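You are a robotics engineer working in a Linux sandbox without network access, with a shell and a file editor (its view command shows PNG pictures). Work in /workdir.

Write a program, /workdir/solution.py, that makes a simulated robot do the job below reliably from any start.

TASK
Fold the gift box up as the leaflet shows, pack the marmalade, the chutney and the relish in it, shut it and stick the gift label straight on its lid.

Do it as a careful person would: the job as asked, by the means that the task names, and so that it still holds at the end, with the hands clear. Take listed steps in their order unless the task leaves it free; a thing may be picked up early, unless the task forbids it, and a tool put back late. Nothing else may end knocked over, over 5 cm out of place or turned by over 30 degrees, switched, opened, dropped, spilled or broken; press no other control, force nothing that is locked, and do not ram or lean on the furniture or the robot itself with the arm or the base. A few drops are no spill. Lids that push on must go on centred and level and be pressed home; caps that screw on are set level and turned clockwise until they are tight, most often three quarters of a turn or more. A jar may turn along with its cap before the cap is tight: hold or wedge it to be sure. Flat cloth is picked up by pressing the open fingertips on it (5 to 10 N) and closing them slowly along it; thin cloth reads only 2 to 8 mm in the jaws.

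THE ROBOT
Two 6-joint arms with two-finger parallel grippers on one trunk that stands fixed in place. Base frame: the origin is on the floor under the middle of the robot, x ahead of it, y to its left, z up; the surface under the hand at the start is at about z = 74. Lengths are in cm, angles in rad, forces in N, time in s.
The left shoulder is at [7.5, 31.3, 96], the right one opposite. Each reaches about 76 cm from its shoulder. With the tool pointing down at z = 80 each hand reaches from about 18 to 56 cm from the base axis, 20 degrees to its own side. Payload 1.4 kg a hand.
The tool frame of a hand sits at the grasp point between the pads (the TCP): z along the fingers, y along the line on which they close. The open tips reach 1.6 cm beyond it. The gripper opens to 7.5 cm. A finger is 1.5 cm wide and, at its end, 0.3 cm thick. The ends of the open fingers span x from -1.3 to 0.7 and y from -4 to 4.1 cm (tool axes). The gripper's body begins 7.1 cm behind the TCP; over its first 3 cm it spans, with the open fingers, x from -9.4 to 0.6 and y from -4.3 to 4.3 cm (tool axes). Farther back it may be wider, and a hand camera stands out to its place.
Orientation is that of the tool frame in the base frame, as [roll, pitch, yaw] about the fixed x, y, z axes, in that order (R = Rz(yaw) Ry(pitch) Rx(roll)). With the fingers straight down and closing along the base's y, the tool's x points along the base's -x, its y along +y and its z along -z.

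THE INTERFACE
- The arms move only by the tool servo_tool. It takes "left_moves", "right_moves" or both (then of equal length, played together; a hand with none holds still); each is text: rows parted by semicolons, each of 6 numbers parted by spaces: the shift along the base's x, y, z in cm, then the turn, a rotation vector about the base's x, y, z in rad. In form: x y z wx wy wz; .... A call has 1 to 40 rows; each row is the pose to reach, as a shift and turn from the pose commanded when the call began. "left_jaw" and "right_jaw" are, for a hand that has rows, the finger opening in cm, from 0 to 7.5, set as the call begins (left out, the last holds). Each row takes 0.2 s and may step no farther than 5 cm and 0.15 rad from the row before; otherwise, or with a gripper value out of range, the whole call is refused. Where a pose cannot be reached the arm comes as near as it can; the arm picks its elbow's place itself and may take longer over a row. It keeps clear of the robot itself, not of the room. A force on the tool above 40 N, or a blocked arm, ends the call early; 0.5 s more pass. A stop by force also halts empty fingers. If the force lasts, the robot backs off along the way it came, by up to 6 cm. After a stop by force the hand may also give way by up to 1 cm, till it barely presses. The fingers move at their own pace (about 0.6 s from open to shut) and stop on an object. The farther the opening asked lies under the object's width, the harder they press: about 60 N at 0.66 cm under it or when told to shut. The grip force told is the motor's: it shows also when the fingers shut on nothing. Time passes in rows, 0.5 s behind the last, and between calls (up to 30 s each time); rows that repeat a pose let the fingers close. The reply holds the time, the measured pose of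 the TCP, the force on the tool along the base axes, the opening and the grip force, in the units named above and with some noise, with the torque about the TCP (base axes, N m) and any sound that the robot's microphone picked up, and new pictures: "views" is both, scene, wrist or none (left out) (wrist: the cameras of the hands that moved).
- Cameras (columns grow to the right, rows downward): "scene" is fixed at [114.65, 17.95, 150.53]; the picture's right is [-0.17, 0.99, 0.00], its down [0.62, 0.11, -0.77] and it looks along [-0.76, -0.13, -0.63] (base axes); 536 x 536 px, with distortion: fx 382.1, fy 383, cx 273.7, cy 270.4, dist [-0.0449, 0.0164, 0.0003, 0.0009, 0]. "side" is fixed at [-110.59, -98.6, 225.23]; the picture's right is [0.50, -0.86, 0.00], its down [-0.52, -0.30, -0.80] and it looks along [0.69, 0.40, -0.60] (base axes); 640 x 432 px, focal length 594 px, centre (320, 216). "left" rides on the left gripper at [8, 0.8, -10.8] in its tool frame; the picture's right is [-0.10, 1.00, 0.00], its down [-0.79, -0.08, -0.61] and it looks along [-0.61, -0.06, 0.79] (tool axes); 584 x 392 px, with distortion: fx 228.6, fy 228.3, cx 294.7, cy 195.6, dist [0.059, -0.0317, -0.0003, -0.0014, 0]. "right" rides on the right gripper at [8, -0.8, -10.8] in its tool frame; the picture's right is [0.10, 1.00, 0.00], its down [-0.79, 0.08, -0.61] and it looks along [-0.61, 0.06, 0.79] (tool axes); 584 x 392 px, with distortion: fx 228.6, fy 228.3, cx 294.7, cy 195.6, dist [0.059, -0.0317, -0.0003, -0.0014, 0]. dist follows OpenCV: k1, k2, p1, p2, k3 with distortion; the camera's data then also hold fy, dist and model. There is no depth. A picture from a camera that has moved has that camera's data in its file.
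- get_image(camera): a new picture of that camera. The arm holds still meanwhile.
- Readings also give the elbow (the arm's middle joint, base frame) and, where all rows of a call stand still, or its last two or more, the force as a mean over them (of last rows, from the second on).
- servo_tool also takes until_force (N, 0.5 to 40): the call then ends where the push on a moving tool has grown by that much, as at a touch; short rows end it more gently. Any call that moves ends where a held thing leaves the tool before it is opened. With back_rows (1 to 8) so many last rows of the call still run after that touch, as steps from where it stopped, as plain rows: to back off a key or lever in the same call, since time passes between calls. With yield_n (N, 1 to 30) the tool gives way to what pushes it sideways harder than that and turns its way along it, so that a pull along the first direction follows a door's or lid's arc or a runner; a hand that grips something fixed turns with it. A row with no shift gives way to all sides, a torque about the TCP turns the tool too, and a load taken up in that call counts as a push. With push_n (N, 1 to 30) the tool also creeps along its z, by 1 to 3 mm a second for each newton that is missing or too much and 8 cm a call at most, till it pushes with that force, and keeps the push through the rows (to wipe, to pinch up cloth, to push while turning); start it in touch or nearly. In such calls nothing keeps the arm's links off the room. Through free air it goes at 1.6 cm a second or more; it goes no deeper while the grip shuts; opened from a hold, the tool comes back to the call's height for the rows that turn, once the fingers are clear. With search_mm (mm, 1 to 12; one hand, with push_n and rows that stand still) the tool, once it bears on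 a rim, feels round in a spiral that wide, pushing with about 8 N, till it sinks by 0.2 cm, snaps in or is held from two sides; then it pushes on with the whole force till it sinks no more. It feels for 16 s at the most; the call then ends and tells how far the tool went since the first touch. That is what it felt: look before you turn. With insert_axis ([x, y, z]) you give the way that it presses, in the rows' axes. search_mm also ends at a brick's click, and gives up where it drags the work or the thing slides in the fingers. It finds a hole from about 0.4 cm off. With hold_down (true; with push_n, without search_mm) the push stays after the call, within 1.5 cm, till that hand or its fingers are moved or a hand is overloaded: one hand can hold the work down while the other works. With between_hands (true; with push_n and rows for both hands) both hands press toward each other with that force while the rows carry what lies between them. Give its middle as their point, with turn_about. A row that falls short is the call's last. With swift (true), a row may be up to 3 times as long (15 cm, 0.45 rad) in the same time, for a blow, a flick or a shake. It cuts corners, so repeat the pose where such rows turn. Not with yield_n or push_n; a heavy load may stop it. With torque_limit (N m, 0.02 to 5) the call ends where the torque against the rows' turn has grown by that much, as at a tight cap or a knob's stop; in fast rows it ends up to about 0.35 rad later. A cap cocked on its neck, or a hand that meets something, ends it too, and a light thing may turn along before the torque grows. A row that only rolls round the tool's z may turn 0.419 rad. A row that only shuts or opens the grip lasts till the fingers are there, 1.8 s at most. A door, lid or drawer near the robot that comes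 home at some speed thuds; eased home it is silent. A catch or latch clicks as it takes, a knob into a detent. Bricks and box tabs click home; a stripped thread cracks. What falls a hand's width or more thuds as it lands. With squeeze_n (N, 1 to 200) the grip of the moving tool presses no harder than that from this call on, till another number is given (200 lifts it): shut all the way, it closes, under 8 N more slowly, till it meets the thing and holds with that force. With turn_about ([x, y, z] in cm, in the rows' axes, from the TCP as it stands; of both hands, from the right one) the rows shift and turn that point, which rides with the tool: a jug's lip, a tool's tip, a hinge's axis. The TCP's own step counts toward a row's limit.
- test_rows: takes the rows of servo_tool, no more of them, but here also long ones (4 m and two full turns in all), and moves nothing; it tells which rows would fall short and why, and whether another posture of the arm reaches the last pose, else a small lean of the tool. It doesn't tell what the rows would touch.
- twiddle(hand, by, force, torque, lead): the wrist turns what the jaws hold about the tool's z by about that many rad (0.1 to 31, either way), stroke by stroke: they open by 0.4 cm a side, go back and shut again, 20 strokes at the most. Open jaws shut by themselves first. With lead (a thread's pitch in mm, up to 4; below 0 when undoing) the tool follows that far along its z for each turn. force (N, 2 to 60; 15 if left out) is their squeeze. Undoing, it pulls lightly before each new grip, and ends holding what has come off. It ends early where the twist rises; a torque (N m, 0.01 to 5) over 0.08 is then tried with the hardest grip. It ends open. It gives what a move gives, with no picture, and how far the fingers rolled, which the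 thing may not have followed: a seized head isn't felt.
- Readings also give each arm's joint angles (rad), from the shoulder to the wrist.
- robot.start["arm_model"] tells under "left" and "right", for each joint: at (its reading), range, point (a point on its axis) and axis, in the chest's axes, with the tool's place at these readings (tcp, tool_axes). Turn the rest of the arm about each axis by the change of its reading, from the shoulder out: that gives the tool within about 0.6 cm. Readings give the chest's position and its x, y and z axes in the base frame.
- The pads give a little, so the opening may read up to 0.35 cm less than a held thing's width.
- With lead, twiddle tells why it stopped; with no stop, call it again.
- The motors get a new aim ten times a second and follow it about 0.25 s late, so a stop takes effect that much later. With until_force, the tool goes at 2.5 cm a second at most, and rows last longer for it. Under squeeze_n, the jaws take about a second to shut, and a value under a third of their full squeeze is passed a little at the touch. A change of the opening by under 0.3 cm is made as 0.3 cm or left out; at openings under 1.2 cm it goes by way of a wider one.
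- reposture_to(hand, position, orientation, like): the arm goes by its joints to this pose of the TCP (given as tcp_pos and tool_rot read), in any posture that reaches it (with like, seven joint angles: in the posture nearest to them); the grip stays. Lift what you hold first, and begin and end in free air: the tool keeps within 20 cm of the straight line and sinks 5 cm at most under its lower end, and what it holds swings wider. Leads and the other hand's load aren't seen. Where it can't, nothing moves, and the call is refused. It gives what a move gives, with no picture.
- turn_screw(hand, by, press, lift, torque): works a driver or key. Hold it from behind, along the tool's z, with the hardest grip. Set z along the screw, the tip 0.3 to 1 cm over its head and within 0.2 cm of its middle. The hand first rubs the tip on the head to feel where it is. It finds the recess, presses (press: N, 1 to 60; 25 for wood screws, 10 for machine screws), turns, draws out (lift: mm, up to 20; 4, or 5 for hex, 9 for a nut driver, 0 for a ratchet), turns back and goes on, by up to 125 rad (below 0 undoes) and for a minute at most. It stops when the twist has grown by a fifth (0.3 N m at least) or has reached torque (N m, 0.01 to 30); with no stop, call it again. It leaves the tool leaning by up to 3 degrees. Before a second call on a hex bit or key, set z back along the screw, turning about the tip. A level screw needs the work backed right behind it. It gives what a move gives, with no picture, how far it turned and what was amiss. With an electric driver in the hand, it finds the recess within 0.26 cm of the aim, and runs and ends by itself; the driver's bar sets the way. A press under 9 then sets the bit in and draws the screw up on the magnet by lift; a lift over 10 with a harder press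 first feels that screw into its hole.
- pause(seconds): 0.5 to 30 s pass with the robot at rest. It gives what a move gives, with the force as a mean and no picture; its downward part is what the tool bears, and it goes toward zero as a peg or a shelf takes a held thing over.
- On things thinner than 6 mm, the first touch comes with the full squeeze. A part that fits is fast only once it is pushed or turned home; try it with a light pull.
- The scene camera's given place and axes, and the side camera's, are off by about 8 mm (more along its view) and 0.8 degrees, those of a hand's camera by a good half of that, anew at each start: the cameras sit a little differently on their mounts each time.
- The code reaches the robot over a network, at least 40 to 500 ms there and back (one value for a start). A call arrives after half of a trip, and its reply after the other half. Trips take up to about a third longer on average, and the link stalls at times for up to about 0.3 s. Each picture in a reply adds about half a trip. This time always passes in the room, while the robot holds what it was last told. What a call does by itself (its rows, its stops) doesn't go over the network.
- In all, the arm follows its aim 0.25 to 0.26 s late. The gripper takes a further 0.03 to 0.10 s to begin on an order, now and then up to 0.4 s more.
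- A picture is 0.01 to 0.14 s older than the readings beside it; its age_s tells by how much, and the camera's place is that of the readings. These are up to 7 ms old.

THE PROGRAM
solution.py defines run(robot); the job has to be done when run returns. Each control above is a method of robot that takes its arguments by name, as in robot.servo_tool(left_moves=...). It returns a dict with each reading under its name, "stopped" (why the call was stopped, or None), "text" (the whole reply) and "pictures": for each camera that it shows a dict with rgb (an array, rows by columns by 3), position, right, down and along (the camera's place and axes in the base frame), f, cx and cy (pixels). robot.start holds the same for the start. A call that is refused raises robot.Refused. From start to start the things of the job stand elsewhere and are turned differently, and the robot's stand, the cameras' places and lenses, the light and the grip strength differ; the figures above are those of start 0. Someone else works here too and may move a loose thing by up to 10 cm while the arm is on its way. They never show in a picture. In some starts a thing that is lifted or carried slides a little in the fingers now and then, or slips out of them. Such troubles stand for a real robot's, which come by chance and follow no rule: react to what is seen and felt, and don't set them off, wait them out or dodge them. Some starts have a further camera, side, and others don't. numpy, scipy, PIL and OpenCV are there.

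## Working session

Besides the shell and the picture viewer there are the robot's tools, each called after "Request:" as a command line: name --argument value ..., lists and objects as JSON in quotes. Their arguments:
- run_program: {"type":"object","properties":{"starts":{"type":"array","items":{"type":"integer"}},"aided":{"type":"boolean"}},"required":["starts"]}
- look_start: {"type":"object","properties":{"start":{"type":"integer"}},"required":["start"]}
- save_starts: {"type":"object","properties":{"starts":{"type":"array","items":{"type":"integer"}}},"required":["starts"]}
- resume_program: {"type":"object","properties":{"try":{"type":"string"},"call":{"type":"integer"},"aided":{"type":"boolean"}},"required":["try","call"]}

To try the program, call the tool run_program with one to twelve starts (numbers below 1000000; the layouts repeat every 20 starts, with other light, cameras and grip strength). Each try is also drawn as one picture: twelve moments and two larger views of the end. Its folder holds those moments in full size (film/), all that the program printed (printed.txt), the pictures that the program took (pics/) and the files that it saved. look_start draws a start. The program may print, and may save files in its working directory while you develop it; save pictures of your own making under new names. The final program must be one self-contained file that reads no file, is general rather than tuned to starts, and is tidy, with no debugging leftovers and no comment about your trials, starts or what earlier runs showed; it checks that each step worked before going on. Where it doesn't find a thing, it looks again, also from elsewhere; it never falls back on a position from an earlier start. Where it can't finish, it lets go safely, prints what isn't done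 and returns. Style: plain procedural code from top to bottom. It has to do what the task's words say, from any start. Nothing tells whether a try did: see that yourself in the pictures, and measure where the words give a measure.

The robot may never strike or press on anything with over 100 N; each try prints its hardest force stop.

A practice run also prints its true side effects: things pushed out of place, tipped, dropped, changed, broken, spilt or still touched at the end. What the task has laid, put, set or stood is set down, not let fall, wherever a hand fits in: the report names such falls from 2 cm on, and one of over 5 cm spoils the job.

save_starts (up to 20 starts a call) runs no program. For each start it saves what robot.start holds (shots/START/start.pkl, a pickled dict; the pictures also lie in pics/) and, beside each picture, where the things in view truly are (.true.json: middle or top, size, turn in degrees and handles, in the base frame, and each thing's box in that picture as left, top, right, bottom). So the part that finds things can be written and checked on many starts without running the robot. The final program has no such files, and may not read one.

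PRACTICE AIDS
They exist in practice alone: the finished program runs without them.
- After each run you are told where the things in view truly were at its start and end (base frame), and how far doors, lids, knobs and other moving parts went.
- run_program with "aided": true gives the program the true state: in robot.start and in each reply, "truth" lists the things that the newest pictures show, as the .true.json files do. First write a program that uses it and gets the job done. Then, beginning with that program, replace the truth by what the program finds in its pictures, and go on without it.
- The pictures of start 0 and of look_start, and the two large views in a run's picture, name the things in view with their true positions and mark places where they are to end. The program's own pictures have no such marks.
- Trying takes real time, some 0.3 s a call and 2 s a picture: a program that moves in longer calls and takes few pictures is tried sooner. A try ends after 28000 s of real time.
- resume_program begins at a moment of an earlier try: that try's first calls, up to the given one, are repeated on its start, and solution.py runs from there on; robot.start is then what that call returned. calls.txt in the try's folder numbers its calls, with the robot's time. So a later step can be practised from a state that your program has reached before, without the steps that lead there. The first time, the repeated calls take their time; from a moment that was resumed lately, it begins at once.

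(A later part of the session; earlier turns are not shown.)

```bash
cd /workdir; (./dr "16 2 3" "18 13 15" > /tmp/dr1 2>&1 &); diff src_117/j_label.py src/j_label.py | grep '^<'; grep -hE " (soft|shut|peeled) at" runs/11[467]_start*/log.txt | sed -E 's/^[0-9]+ +//; s/ at \[[^]]*\]//; s/rot \[[^]]*\]//; s/F \[[^]]*\]//' | awk '{printf "%s; ", $0}' | tr -s ' ' | cut -c1-3500
```

```text
<     travel({hand: take})
<     move({hand: take[1:2]}, pace=0.6); probe(hand, 'at')
<     set_jaw(hand, 0, 1, squeeze_n=20); probe(hand, 'soft')
<     set_jaw(hand, 0, 1, squeeze_n=200); probe(hand, 'shut')
<     gap, S[hand]['laden'] = opening(hand), True
<     move({hand: take[2:]}, pace=0.5); probe(hand, 'peeled')
<     check(gap + opening(hand) > 0.015, 'the label is not in the hand')
shut lag [-0.14 0.54 -0.23] gap 0.03 52.6; peeled lag [-0. 0.27 -0.1 ] gap 0.03 53.1; shut lag [-0.14 0.26 -0.15] gap 0.03 52.0; peeled lag [ 0.03 0.19 -0.05] gap 0.03 52.8; shut lag [-0.5 -0.5 -0.12] gap 0.02 60.0; peeled lag [-0.15 -0.31 0.09] gap 0.02 59.6; shut lag [ 0.05 -0.31 -0.12] gap 0.03 60.0; peeled lag [-0. -0.02 0.21] gap 0.03 60.4; shut lag [0.04 0.19 0.12] gap 0.03 56.1; peeled lag [0.15 0. 0.09] gap 0.03 56.1; shut lag [ 0.12 0.08 -0.05] gap 0.03 60.0; peeled lag [-0.01 0.05 0.07] gap 0.03 60.1; shut lag [-0.33 -0.32 -0.06] gap 0.02 59.8; peeled lag [-0.08 -0.11 0.08] gap 0.02 59.8; shut lag [-0.15 0.27 -0.26] gap 0.04 52.7; peeled lag [0.1 0.21 0. ] gap 0.04 53.4; shut lag [ 0.13 -0.02 -0.14] gap 0.03 60.0; peeled lag [ 0.16 0.06 -0.2 ] gap 0.03 60.3; soft lag [-0.06 -0. -0.09] gap 0.04 40.8; shut lag [-0.06 -0. -0.08] gap 0.04 40.9; peeled lag [ 0.17 0.02 -0.16] gap 0.04 41.4; soft lag [-0.09 -0.38 -0.47] gap 0.03 26.0; shut lag [-0.11 -0.37 -0.47] gap 0.03 26.7; peeled lag [-0.11 0.37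 -0.02] gap 0.03 26.4; soft lag [-0.84 -0.21 -0.22] gap 0.03 14.5; shut lag [-0.84 -0.21 -0.22] gap 0.03 14.7; peeled lag [-0.36 -0.21 -0.16] gap 0.03 14.8; soft lag [-0.57 0.73 -0.77] gap 0.02 37.7; shut lag [-0.57 0.73 -0.77] gap 0.02 38.4; peeled lag [-0.15 -0.09 0.12] gap 0.02 38.1; soft lag [-0.14 0.52 0.2 ] gap 0.04 23.5; shut lag [-0.14 0.52 0.2 ] gap 0.04 23.5; peeled lag [-0.13 0.39 -0.04] gap 0.04 23.6; soft lag [ 0.06 0.42 -0.01] gap 0.03 24.4; shut lag [ 0.06 0.42 -0.01] gap 0.03 25.0; peeled lag [0.17 0.05 0.34] gap 0.03 24.3; soft lag [ 0.1 -0.09 0.07] gap 0.03 18.8; shut lag [ 0.08 -0.07 0.08] gap 0.03 18.4; peeled lag [ 0.2 0.18 -0.02] gap 0.03 18.2; soft lag [-0.41 -0.15 0.08] gap 0.03 14.3; shut lag [-0.55 -0.06 -0.1 ] gap 0.03 13.9; peeled lag [-0.4 0.11 -0.35] gap 0.03 14.2; soft lag [-0.68 -0.28 0.15] gap 0.03 24.5; shut lag [-0.68 -0.28 0.15] gap 0.03 24.9; peeled lag [-0.4 -0.23 -0.02] gap 0.03 25.5; soft lag [-0.64 -0.2 0.03] gap 0.04 4.4; shut lag [-0.64 -0.2 0.03] gap 0.04 4.1; peeled lag [-0.29 -0.29 0.17] gap 0.04 4.2; soft lag [0.05 0.52 0.12] gap 0.57 19.4; shut lag [0.12 0.48 0.18] gap 0.46 58.8; peeled lag [ 2.6 -2.03 5.6 ] gap 0.41 59.1; soft lag [-0.09 0.05 -0.06] gap 0.03 20.8; shut lag [-0.09 0.07 -0.02] gap 0.03 20.3; peeled lag [0.01 0.12 0.02] gap 0.03 19.5; soft lag [-0.58 0.49 -0.69] gap 0.03 47.1; shut lag [-0.58 0.49 -0.69] gap 0.03 47.4; peeled lag [-0.01 0.22 -0.12] gap 0.03 47.5; soft lag [ 0.14 -0.11 0.28] gap 0.04 16.4; shut lag [ 0.14 -0.11 0.28] gap 0.04 16.8; peeled lag [0.05 0.03 0.05] gap 0.04 16.5; soft lag [-0.04 0.71 -0.13] gap 0.05 22.5; shut lag [-0.04 0.71 -0.13] gap 0.05 22.6; peeled lag [ 0.02 0.34 -0.13] gap 0.05 22.3; soft lag [-0.11 0.13 -0.14] gap 0.04 37.0; shut lag [-0.11 0.13 -0.14] gap 0.04 36.3; peeled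 lag [ 0.01 -0.17 0.28] gap 0.04 36.5; soft lag [-0.55 -0.05 0.03] gap 0.03 55.6; shut lag [-0.55 -0.05 0.03] gap 0.03 56.3; peeled lag [-0.32 -0.19 0.03] gap 0.03 55.6; 
```

```bash
cd /workdir; python3 dev/strip.py /tmp/tidy.py; wc /tmp/tidy.py; grep -n "^# -----" /tmp/tidy.py; cat dev/f1.py; cat mk; head -20 runs/117_start119/calls.txt | cut -c1-200
```

```text
lines 2292 longest 228 unused {'rays'}
  2292  16085 119124 /tmp/tidy.py
27:# ---------------------------------------------------------------- poses
90:# ---------------------------------------------------------------- the arms' kinematics
151:# ---------------------------------------------------------------- the blank
263:# ---------------------------------------------------------------- room to move
410:# ---------------------------------------------------------------- moving the soft arms
682:# ---------------------------------------------------------------- cameras
737:# ---------------------------------------------------------------- finding things
937:# ---------------------------------------------------------------- the things round the box
1046:# ---------------------------------------------------------------- following the card
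1310:# ---------------------------------------------------------------- ways to fold
1785:# ---------------------------------------------------------------- packing
1846:# ---------------------------------------------------------------- shutting the lid
1974:# ---------------------------------------------------------------- the label
2090:# ---------------------------------------------------------------- finding room for each job
2204:# ---------------------------------------------------------------- the job
def job(robot): whole_run(robot)
#!/bin/bash
# ./mk dev/fX.py : from-scratch build
cd /workdir; (cat src/[a-y]_*.py src/z_dbg.py dev/h.py $1; echo "def run(robot): scratch(robot, job)") > solution.py; python3 -c "import solution"
1 0.8 s reposture_to
2 1.8 s reposture_to
3 4.8 s servo_tool
4 8.8 s servo_tool
5 9.0 s get_image
6 11.6 s servo_tool
7 11.9 s get_image
8 16.1 s servo_tool
9 16.3 s get_image
10 18.8 s servo_tool
11 19.0 s get_image
12 21.4 s servo_tool
13 21.7 s get_image
14 24.2 s servo_tool
15 24.4 s get_image
16 28.4 s servo_tool
17 32.8 s servo_tool
18 33.0 s get_image
19 35.7 s servo_tool
20 35.9 s get_image
```

```bash
cd /workdir; grep -n "rays" /tmp/tidy.py src/*.py dev/h.py | head; sed -n 1,26p /tmp/tidy.py; sed -n 263,681p /tmp/tidy.py
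```

```text
/tmp/tidy.py:723:def rays(view, pixels):
src/d_cam.py:42:def rays(view, pixels):
"""Folds the gift box, packs the three jars, shuts the lid and sticks the label on it."""
import re
from collections import namedtuple
from contextlib import suppress
from copy import deepcopy
from functools import lru_cache, partial
from itertools import groupby

import cv2
import numpy as np
from scipy.optimize import least_squares
from scipy.spatial.distance import cdist
from scipy.spatial.transform import Rotation

DEG = np.pi / 180
TABLE = 74.0
SIDE = {'left': 1, 'right': -1}
EX, EY, EZ = np.eye(3)
ZERO = np.zeros(3)
S = {}  # what is known of the robot and of the things on the table


class Trouble(Exception):
    """A step could not be done."""


# ---------------------------------------------------------------- room to move

def balls(xs, ys, zs, radius, margin):
    return [(x, y, z, radius, margin) for x in xs for y in ys for z in zs]


FINGER = np.array(balls([-.3, .3], [.15], [1.35], .3, .2) + balls([-1.1, -.4, .2], [.2], [.5], .4, .25) + balls([-2, -1, .1], [.35], [-.6], .5, .3)
                  + balls([-3.1, -1.6, -.1], [.5], [-1.9], .7, .4) + balls([-4.4, -2.4, -.4], [.85], [-3.3], 1, .5)
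                  + balls([-6.6, -4.6, -2.6, -.7], [1.25], [-4.9], 1.3, .6) + balls([-8.2, -5.7, -3.2, -.9], [1.4], [-6.4], 1.6, .7))
PALM = np.array(balls([-8, -5.6, -3.2, -.9], [-2.9, 0, 2.9], [-7.4], 1.7, .7) + balls([-4.4], [0], [-10.5, -13.5, -16.6], 3.3, .9)
                + balls([0, 2, 4, 6], [0], [-12.4], 1.2, .9) + balls([8.6], [0], [-11.8], 2.1, .9))
WRIST = np.array([(3.7, 0, 1, 3.6, 1.2), (3.2, 0, 6.5, 3.8, 1.2), (7.4, 0, 6.5, 4.1, 1.2)])
FOREARM = np.array([(0, 0, 0, 6.5, 1.2), (4.5, 0, 5, 5.2, 1.2), (24.5, 0, 6, 4.5, 1.2)] + balls([8, 12, 16, 20], [0], [6], 3.8, 1.2))
LOAD = np.array([(-4.4, 0, -12, 3.1, 1)])  # while the hand is empty, this ball lies within it
RADII, MARGINS = np.concatenate([FINGER, FINGER, PALM, LOAD, WRIST, FOREARM])[:, 3:].T
ON_FINGER = np.arange(len(RADII)) < 2 * len(FINGER)
ON_CAMERA = 2 * len(FINGER) + len(PALM) - 1
BULKY = (RADII > 0.9) | (RADII < 0.35)
Block = namedtuple('Block', 'pose low high')
TRUNK = [Block(np.eye(4), [-8, -43, 80], [17, 43, 86]), Block(np.eye(4), [-5, -5, 80], [5, 5, 200])]

# A tool pose, the jaws' opening, the push and the tool's point that gives it, the folds that differ there and the panels that the fingers may touch.
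Step = namedtuple('Step', 'pose jaw force point folds touch', defaults=(0, ZERO, TIP, None, ()))


def other(hand):
    return 'left' if hand == 'right' else 'right'


def body(hand, q, jaw):
    """Middles of the balls that cover the arm from its elbow on."""
    frames = links(hand, q)
    finger = FINGER[:, :3] + np.multiply.outer(jaw, EY / 2)[..., None, :]
    parts = [(6, finger), (6, finger * [1, -1, 1]), (6, PALM[:, :3]), (6, [S[hand]['load']]), (3, WRIST[:, :3]), (2, FOREARM[:, :3])]
    return np.concatenate([apply(frames[k], points) for k, points in parts], -2)


def block_distance(block, points):
    points = np.moveaxis(apply(inv(block.pose), points), -1, 0)
    beyond = np.array([np.maximum(low - part, part - high) for part, low, high in zip(points, block.low, block.high)])
    return np.sqrt((np.maximum(beyond, 0) ** 2).sum(0)) + np.minimum(beyond.max(0), 0)


def panel_distance(name, frame, points):
    points = apply(inv(frame), points)
    return np.hypot(np.maximum(outside(PANELS[name].corners, points), 0), points[..., 2] - CARD / 2) - CARD / 2


def arms_gap(middles, others):
    these = middles[..., BULKY, :]
    gaps = (cdist(others[BULKY], these.reshape(-1, 3)) - RADII[BULKY, None]).min(0)
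    return (gaps.reshape(these.shape[:-1]) - RADII[BULKY]).min(-1)


def bodies(hand, step):
    """The arm's balls as they truly are and as they are commanded, and the least margin to a joint's limit."""
    q, margin = ik(hand, step.pose)
    middles = body(hand, q, step.jaw)
    q = q - S[hand]['offset'] + (give(hand, q, step.force, step.point) if np.any(step.force) else 0)
    aimed = apply(inv(S[hand]['base']), body(hand, q, step.jaw))
    return middles, aimed, np.minimum(margin, np.minimum(q - Q_LOW, Q_HIGH - q).min(-1))


def arms_slack(these, those):
    return np.minimum(arms_gap(these[0], those[0]) - 1.5, arms_gap(these[1], those[1]) - 2.5)


def card_slack(middles, frames, touch):
    gaps = [panel_distance(name, frame, middles) + (name in touch) * ON_FINGER * 9 for name, frame in frames.items()]
    return (np.min(gaps, 0) - RADII - MARGINS).min(-1)


def slack(hand, step, alone=False):
    """Room to spare, in cm, for a step or a stack of like steps; below 0 the arm is too near to something or to a limit."""
    middles, aimed, margin = bodies(hand, step)
    gaps = np.min([middles[..., 2] - TABLE + 0.6 * ON_FINGER] + [block_distance(block, middles) - S['caution'] for block in S['blocks'].values()], 0)
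    own = np.linalg.norm(aimed[..., ON_CAMERA, None, :] - aimed[..., -len(FOREARM):, :], axis=-1) - RADII[ON_CAMERA] - FOREARM[:, 3]
    borne = 1 - outside(S['table'], step.pose[..., :3, 3]) + 999 * (np.asarray(step.force)[..., 2] > -5)
    return np.min([(gaps - RADII - MARGINS).min(-1), borne, card_slack(middles, panel_frames(step.folds), step.touch), 20 * margin - 1 - S['caution'], own.min(-1) - 0.5]
                  + [(block_distance(block, points) - RADII).min(-1) - 0.8 - S['caution'] for block in TRUNK for points in (middles, aimed)]
                  + ([] if alone else [arms_slack((middles, aimed), S[other(hand)]['body'])]), 0)


def slack_of_reachable(hand, step, wanted=True, alone=False):
    spare = np.full(len(step.pose), -9.0)
    able = wanted & (ik(hand, step.pose)[1] > 0.04)
    if able.any():
        parts = [np.asarray(part)[able] if np.ndim(part) > plain else part for part, plain in zip(step, (2, 0, 1, 1))]
        spare[able] = slack(hand, Step(*parts, *step[4:]), alone)
    return spare


def tightness(spare):
    return np.exp(-2 * np.maximum(spare, -8))


def rate(hand, plans, alone):
    """The room that each of several plans with like steps has at each step; alone leaves the other arm aside."""
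    spare = [np.zeros(len(plans))]
    for steps in zip(*plans):
        stack = Step(*(np.array(part) for part in list(zip(*steps))[:4]), *steps[0][4:])
        spare.append(slack_of_reachable(hand, stack, spare[-1] > -2, alone))
    return np.array(spare[1:])


def joint_distance(a, b):
    return np.linalg.norm((a - b) * [40, 40, 35, 25, 20, 10], axis=-1)


def joint_line(a, b, spacing):
    return np.linspace(a, b, int(joint_distance(a, b) / spacing) + 2)[1:]


def find_way(hand, start, goal, jaw):
    """Joint angles to pass through on a free way: two random trees are grown till they meet, and the corners are cut."""
    def spare(q):
        T = fk(hand, q)
        return np.stack([slack(hand, Step(T, jaw)), (apply(T, TIP)[..., 2] - TABLE) / 2.5], -1)
    ends = [(q, spare(q) - 0.15) for q in (start, goal)]

    def free(a, b):
        q = joint_line(a, b, 1.0)
        return (spare(q) >= np.min([np.minimum(room + 0.06 * joint_distance(q, end)[:, None], 1.0) for end, room in ends], 0)).all()
    if free(start, goal):
        return [goal]
    chance = np.random.default_rng(0)
    trees = [[[start]], [[goal]]]
    for count in range(3000):
        tree, far_tree = trees[count % 2], trees[1 - count % 2]
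        branch = tree[chance.integers(len(tree))]
        size = chance.choice([2, 5, 10])
        T = fk(hand, branch[-1])
        q, margin = ik(hand, pose(rotvec(chance.normal(0, 0.03 * size, 3)) @ T[:3, :3], T[:3, 3] + size * (chance.normal(0, 0.7, 3) + 0.6 * EZ)))
        if margin < 0.1 or not free(branch[-1], q):
            continue
        tree.append(branch + [q])
        for far in sorted(far_tree, key=lambda far: joint_distance(far[-1], q))[:3]:
            if free(q, far[-1]):
                way = (tree[-1] + far[::-1])[::-1 if count % 2 else 1]
                short, at = [], 0
                while at < len(way) - 1:
                    at = next(k for k in range(len(way) - 1, at, -1) if k == at + 1 or free(way[at], way[k]))
                    short.append(way[at])
                return short
    raise Trouble('the %s hand finds no free way' % hand)


# ---------------------------------------------------------------- moving the soft arms

FLEX = np.array([0, 0.03, 0.01, 0.19, 0.26, 0]) * DEG  # bend that the motors don't read, per N m
PLAY = np.array([0.17, 0.03, 0.03, 0.11, 0.15, 0]) * DEG  # and play that they don't read
DRAG = np.array([0.35, 1.15, 1.05, 0.85, 0.95, 0.87]) * DEG  # how far friction keeps each joint behind its aim


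def motor_angles(hand):
    return np.delete(np.array(S['reply'][hand + '_joint angles']), 2)


def unread(hand, q):
    torques = gravity(hand, q)
    return S[hand]['offset'] + FLEX * torques + PLAY * np.r_[-S[hand]['swung'], np.tanh(20 * torques[1:])]


def true_angles(hand):
    q = motor_angles(hand)
    return q + unread(hand, q)


def where(hand):
    return fk(hand, true_angles(hand)) if S['robot'] else S[hand]['goal'].pose


def as_read(hand, q):
    return inv(S[hand]['base']) @ fk(hand, q)


def opening(hand):
    return S['reply'][hand + '_finger_gap'] if S['robot'] else S[hand]['goal'].jaw


def check(condition, complaint):
    """In a rehearsal, all goes as planned."""
    if S['robot'] and not condition:
        raise Trouble(complaint)


def set_goal(hand, step):
    S[hand].update(goal=step, body=bodies(hand, step))


def anchor(hand):
    """Gives the arm its present pose as an absolute aim, so that later rows start from a known pose."""
    q = np.clip(motor_angles(hand), Q_LOW + 0.02, Q_HIGH - 0.02)
    T = as_read(hand, q)
    with suppress(S['robot'].Refused):
        S['reply'] = S['robot'].reposture_to(hand=hand, position=T[:3, 3].tolist(), like=np.insert(q, 2, 0).tolist(),
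                                             orientation=Rotation.from_matrix(T[:3, :3]).as_euler('xyz').tolist())
    S[hand].update(aim=T, want=q, way=np.zeros(6))
    set_goal(hand, S[hand]['goal']._replace(pose=where(hand), force=ZERO))


def begin(robot):
    start = robot.start
    cameras = {name: camera_pose(picture) for name, picture in start['pictures'].items()}
    S.update(robot=robot, reply=start, cameras=cameras, caution=0, retry=0, tries=[], patience=4, views=[], blocks={}, table=rectangle(0, 99, 99), folds=dict.fromkeys(PANELS, 0), most=dict.fromkeys(PANELS, 0))
    for hand in SIDE:
        T = pose(Rotation.from_euler('xyz', start[hand + '_tool_rot']).as_matrix(), start[hand + '_tcp_pos'])
        S[hand] = dict(offset=np.zeros(6), base=np.eye(4), stand=np.eye(4), swung=0, mount=inv(T) @ cameras.pop(hand), drag=DRAG, bias=np.zeros(6),
                       goal=Step(T, opening(hand)), holding=False, laden=False, clicked=False, load=LOAD[0, :3])
        anchor(hand)


def between(A, B, t):
    return placed(rotvec(t * logrot(B[:3, :3] @ A[:3, :3].T)) @ A[:3, :3], (1 - t) * apply(A, TIP) + t * apply(B, TIP), TIP)


def apart(A, B):
    return max(np.linalg.norm(apply(A, p) - apply(B, p)) for p in (TIP, ZERO)), np.linalg.norm(logrot(B[:3, :3] @ A[:3, :3].T))


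def aim_for(hand, T, force, point):
    """The pose to command so that the tool truly comes to T against the joints' friction and pushes with force."""
    arm = S[hand]
    q = ik(hand, T)[0]
    q = q - unread(hand, q) + give(hand, q, force, point)
    change = (q - arm['want']) / (0.15 * DEG)
    arm.update(way=np.clip(arm['way'] + change, -1, 1), swung=np.clip(arm['swung'] + 0.3 * change[0], -1, 1), want=q)
    drag = arm['drag'] * [1, 0.28 + 0.1 * abs(gravity(hand, q)[1]), 1, 1, 1, 1]
    return as_read(hand, np.clip(q + arm['way'] * drag + arm['bias'], Q_LOW + 0.005, Q_HIGH - 0.005))


def rows_to(aims):
    """The aims of each hand, with as many aims between them as the limits on a row ask for."""
    rows = {hand: [S[hand]['aim']] for hand in aims}
    for together in zip(*aims.values()):
        count = max(int(max(length / 4.6, angle / 0.145)) + 1 for length, angle in (apart(rows[hand][-1], T) for hand, T in zip(aims, together)))
        for hand, T in zip(aims, together):
            rows[hand] += [between(rows[hand][-1], T, (k + 1) / count) for k in range(count)]
    return {hand: poses[1:] for hand, poses in rows.items()}


def send(aims, **options):
    """Plays lists of aims, one list for each hand. Card that only brushes past both fingers can stop a call, which is then taken up again."""
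    actor = S[next(iter(aims))]
    while S['robot'] and all(aims.values()):
        rows = rows_to(aims)
        for hand in rows:
            start, part = S[hand]['aim'], rows[hand][:40]
            options[hand + '_moves'] = '; '.join(' '.join('%.5f' % v for v in np.r_[T[:3, 3] - start[:3, 3], logrot(T[:3, :3] @ start[:3, :3].T)]) for T in part)
            S[hand]['aim'] = part[-1]
        reply = S['reply'] = S['robot'].servo_tool(**options)
        stop, done = reply['stopped'], 40
        actor['clicked'] |= 'click' in reply['text']
        if any(float(cm) + 8 * float(rad) > 1.5 for cm, rad in re.findall(r'short by ([\d.]+) cm and ([\d.]+) rad', reply['text'])):
            stop = 'out of reach'
        if stop:
            rows = {hand: rows.get(hand, [S[hand]['aim']] * max(map(len, rows.values()))) for hand in SIDE}
            goals = {hand: S[hand]['goal'] for hand in SIDE}
            for hand in SIDE:
                anchor(hand)
            lost = re.search(r'(\d*) \((\w+) hand\): the held thing left', stop)
            if not lost or S[lost[2]]['laden']:
                raise Trouble('a move ended early: ' + stop)
            done = int(lost[1] or len(part)) - 1
            for hand in SIDE:
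                set_goal(hand, goals[hand])
        aims = {hand: poses[done:] for hand, poses in rows.items()}


def move(ways, pace=1.0, spin=0.035, rest=1, **options):
    """Takes hands through lists of steps, at pace cm and spin rad a row; the jaws go to the last step's opening at once. A hand that holds the box pushes back."""
    if not S['robot']:
        for hand, steps in ways.items():
            set_goal(hand, steps[-1])
        return
    for hand, steps in list(ways.items()):
        holder = S[other(hand)]
        if holder['holding'] and not holder['goal'].jaw and any(np.any(step.force) for step in steps + [S[hand]['goal']]):
            ways.setdefault(other(hand), [holder['goal']._replace(force=np.r_[-step.force[:2], holder['goal'].force[2]]) for step in steps])
    aims = {hand: [] for hand in ways}
    for hand in ways:
        S[hand]['want'] = motor_angles(hand)
        if ways[hand][-1].jaw != S[hand]['goal'].jaw:
            options[hand + '_jaw'] = float(np.clip(ways[hand][-1].jaw, 0, 7.5))
    for together in zip(*ways.values()):
        legs = [(hand, S[hand]['goal'], step) for hand, step in zip(ways, together)]
        count = max(int(max(*np.divide(apart(a.pose, b.pose), [pace, spin]), np.linalg.norm(b.force - a.force) / 3) - 1e-6) + 1 for _, a, b in legs)
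        for hand, a, b in legs:
            aims[hand] += [aim_for(hand, between(a.pose, b.pose, t), a.force + t * (b.force - a.force), b.point) for t in np.arange(1, count + 1) / count]
            set_goal(hand, b)
    send({hand: rows + rows[-1:] * rest for hand, rows in aims.items()}, **options)


def play(hand, steps, **options):
    """Takes a hand through steps, with a call for each opening of the jaws."""
    for _, part in groupby(steps, lambda step: step.jaw):
        move({hand: list(part)}, **options)


def set_jaw(hand, jaw, rows=3, **options):
    """Moves the fingers alone."""
    set_goal(hand, S[hand]['goal']._replace(jaw=jaw))
    send({hand: [S[hand]['aim']] * rows}, **{hand + '_jaw': float(np.clip(jaw, 0, 7.5))}, **options)


def let_go(hand):
    """Takes a hand off the card that it presses or grips."""
    arm, goal = S[hand], S[hand]['goal']
    arm['holding'] = False
    if (goal.touch or np.any(goal.force)) and not arm['laden']:
        jaw = max(goal.jaw, 3.5 * bool(goal.touch))
        if jaw > goal.jaw or np.any(goal.force):
            move({hand: [Step(goal.pose, jaw)]}, rest=0, squeeze_n=200)
        ends = np.array([shift(far * unit(up * EZ - goal.pose[:3, 2])) @ goal.pose for far in (4, 6, 8) for up in (0, 0.5, 3)] + [goal.pose])
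        room = np.minimum(slack(hand, Step(ends, jaw)), slack(hand, Step(ends)))
        if room[-1] < 0.2:
            move({hand: [Step(ends[np.argmax(np.minimum(room[:-1], 0.2))], jaw)]}, rest=0)
        set_goal(hand, Step(*arm['goal'][:2]))


def route(hand, step):
    """Joint angles, one set for each row, that take a hand through free air to a step."""
    way = [true_angles(hand)]
    way += find_way(hand, way[0], ik(hand, step.pose)[0], step.jaw)
    rows = [way[:1]]
    for a, b in zip(way, way[1:]):
        poses = fk(hand, np.linspace(a, b, 13))
        paces = np.interp(apply(poses, TIP)[1:, 2] - TABLE, [1.5, 5], [1.5, 4])
        spent = np.cumsum([0] + [max(np.divide(apart(*pair), [pace, 0.135])) + 1e-6 for pace, *pair in zip(paces, poses, poses[1:])])
        rows += [a + np.outer(np.interp(np.linspace(0, spent[-1], int(spent[-1]) + 2)[1:], spent, np.linspace(0, 1, 13)), b - a), [b]]
    return np.concatenate(rows)


def stagger(routes, jaws):
    """Routes of one length, in which the second hand sets out as early as it safely may."""
    (first, these), (second, those) = routes.items()
    gaps = np.array([arms_gap(body(second, those, jaws[second]), middles) for middles in body(first, these, jaws[first])])
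    for wait in range(len(these)):
        times = np.arange(max(len(these), wait + len(those)))
        i, j = np.minimum(times, len(these) - 1), np.clip(times - wait, 0, len(those) - 1)
        if (gaps[i, j] > 6)[(i < len(these) - 1) & (j > 0)].all():
            return {first: these[i], second: those[j]}


def hindered(hand, steps):
    return min(arms_slack(bodies(hand, step), S[other(hand)]['body']) for step in steps) < 1.5


def busy(hand):
    return S[hand]['laden'] or bool(S[hand]['goal'].touch) or np.any(S[hand]['goal'].force)


def travel(plans, may_park=True):
    """Takes hands through free air to the first of their steps, and an idle hand out of the way of those steps."""
    hands = sorted(plans, key=lambda hand: hindered(hand, plans[hand][:1]))
    for hand in hands:
        let_go(hand)
        S[hand]['base'] = S[hand]['stand']
    if not busy(other(hands[0])) and hindered(hands[0], plans[hands[0]][:1 if hands[1:] else None]):
        park(other(hands[0]))
    starts, jaws, routes = {hand: Step(where(hand), S[hand]['goal'].jaw) for hand in hands}, {hand: plans[hand][0].jaw for hand in hands}, {}
    for hand in hands:
        try:
            routes[hand] = S['robot'] and route(hand, plans[hand][0])
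        except Trouble:
            if hands[1:] or busy(other(hand)) or not may_park:
                raise
            travel({other(hand): [parked(other(hand))]}, False)
            routes[hand] = route(hand, plans[hand][0])
        set_goal(hand, Step(*plans[hand][0][:2]))
    if S['robot']:
        for hand in hands:
            set_goal(hand, starts[hand])
        rows = stagger(routes, jaws) if hands[1:] else routes
        move({hand: [Step(T, jaws[hand]) for T in fk(hand, rows[hand][1:])] for hand in hands}, pace=4.5, spin=0.145, rest=0, squeeze_n=200)
        for hand in hands:
            learn_friction(hand, routes[hand][-1] - routes[hand][-5:][0])


def carry(hand, steps, load):
    """Travels with a thing in the fingers; load is its middle in the tool's frame."""
    S[hand]['load'] = load
    try:
        travel({hand: [step._replace(jaw=0) for step in steps]})
    finally:
        S[hand]['load'] = LOAD[0, :3]


def learn_friction(hand, moved):
    """Adapts the model of the joints' friction to where a free move has ended."""
    arm = S[hand]
    miss = np.clip(arm['want'] - motor_angles(hand), -0.8 * DEG, 0.8 * DEG) * (arm['way'] * moved > 2 * DEG)
    arm['drag'] = np.clip(arm['drag'] + 0.15 * miss * arm['way'], 0.5 * DRAG, 1.7 * DRAG)
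    arm['bias'] = np.clip(arm['bias'] + 0.15 * miss, -0.5 * DEG, 0.5 * DEG)


def parked(hand):
    return Step(pose(DOWN, [30, 38 * SIDE[hand], 98]), S[hand]['goal'].jaw)


def park(hand):
    let_go(hand)
    travel({hand: [parked(hand)]})


def lag(hand):
    goal = S[hand]['goal']
    return apply(goal.pose, goal.point) - apply(where(hand), goal.point)


def follow(hand, steps, act=play, **options):
    """Takes a hand through steps one by one, pushing the harder the more it has fallen behind."""
    extra = ZERO
    for step in steps:
        act(hand, [step._replace(force=step.force + extra)], rest=0, **options)
        extra = 0.9 * extra + 1.6 * lag(hand)
        extra = extra / max(1, np.linalg.norm(extra) / 6)
```

```bash
cd /workdir; sed -n 682,736p /tmp/tidy.py; cat dev/h.py | head -30; cat /tmp/a /tmp/b | grep -oE "^[0-9]+ \S+ [0-9]+s|crease_.*"
```

```text
# ---------------------------------------------------------------- cameras

View = namedtuple('View', 'rgb pose lens dist name clear')  # clear is 0 where the robot may be in the picture, else 1
PLATFORM = np.array(balls(range(-5, 16, 4), range(-42, 43, 3), [83.5], 3.6, 0) + balls([0], [0], range(88, 170, 4), 5, 0))[:, :4]


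def camera_pose(picture):
    return pose(np.array([picture['right'], picture['down'], picture['along']]).T, picture['position'])


def view_of(name, picture):
    """A picture with the best known pose of its camera."""
    lens = np.array([[picture['f'], 0, picture['cx']], [0, picture.get('fy', picture['f']), picture['cy']], [0, 0, 1]])
    T = where(name) @ S[name]['mount'] if name in SIDE else S['cameras'][name]
    view = View(np.asarray(picture['rgb']), T, lens, np.array(picture.get('dist', np.zeros(5)), float), name, np.ones(np.shape(picture['rgb'])[:2], np.float32))
    parts = [PLATFORM]
    for hand in SIDE:
        q = true_angles(hand)
        parts += [np.c_[body(hand, q, opening(hand)), RADII + 0.25], np.linspace([6, 30 * SIDE[hand], 92, 7], [*links(hand, q)[2][:3, 3], 6], 8)]
    parts = np.concatenate(parts)
    for pixel, (x, y, depth), radius in zip(project(view, parts[:, :3]), apply(inv(T), parts[:, :3]), parts[:, 3]):
        if depth > 1.5 * radius:
            size = picture['f'] * radius / depth * np.array([np.linalg.norm([x, y, depth]) / depth, 1]) + 2
            cv2.ellipse(view.clear, pixel.round().astype(int).tolist(), size.astype(int).tolist(), np.arctan2(y, x) / DEG, 0, 360, 0, -1)
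    return view


def look(name):
    return view_of(name, S['robot'].get_image(camera=name)['pictures'][name])


def project(view, points):
    x, y, z = np.moveaxis(apply(inv(view.pose), points), -1, 0)
    x, y = x / np.maximum(z, 0.01), y / np.maximum(z, 0.01)
    k1, k2, p1, p2, k3 = view.dist
    r2 = np.minimum(x * x + y * y, 2.6)
    scale = 1 + k1 * r2 + k2 * r2 ** 2 + k3 * r2 ** 3
    bent = np.stack([x * scale + 2 * p1 * x * y + p2 * (r2 + 2 * x * x), y * scale + p1 * (r2 + 2 * y * y) + 2 * p2 * x * y], -1)
    return np.where((x * x + y * y < 9)[..., None], bent * np.diag(view.lens)[:2] + view.lens[:2, 2], -999)


def rays(view, pixels):
    straight = cv2.undistortPoints(np.reshape(pixels, (-1, 1, 2)).astype(float), view.lens, view.dist)[:, 0]
    return np.c_[straight, np.ones(len(straight))] @ view.pose[:3, :3].T


def in_picture(view, pixels, border=3):
    return ((pixels > border) & (pixels < np.array(view.rgb.shape[1::-1]) - border)).all(-1)


def sample(image, pixels):
    """An image's values at an array of places, rows by columns by 2."""
    return cv2.remap(image, (pixels - 0.5).astype(np.float32), None, cv2.INTER_LINEAR, borderMode=cv2.BORDER_REPLICATE)


16 OK 65s
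crease_.l;shut_li.l; [42. 0. 16.] n0;move_la.r
18 OK 86s
crease_.l;shut_li.l; [38. -6. 16.] n0;move_la.r
```

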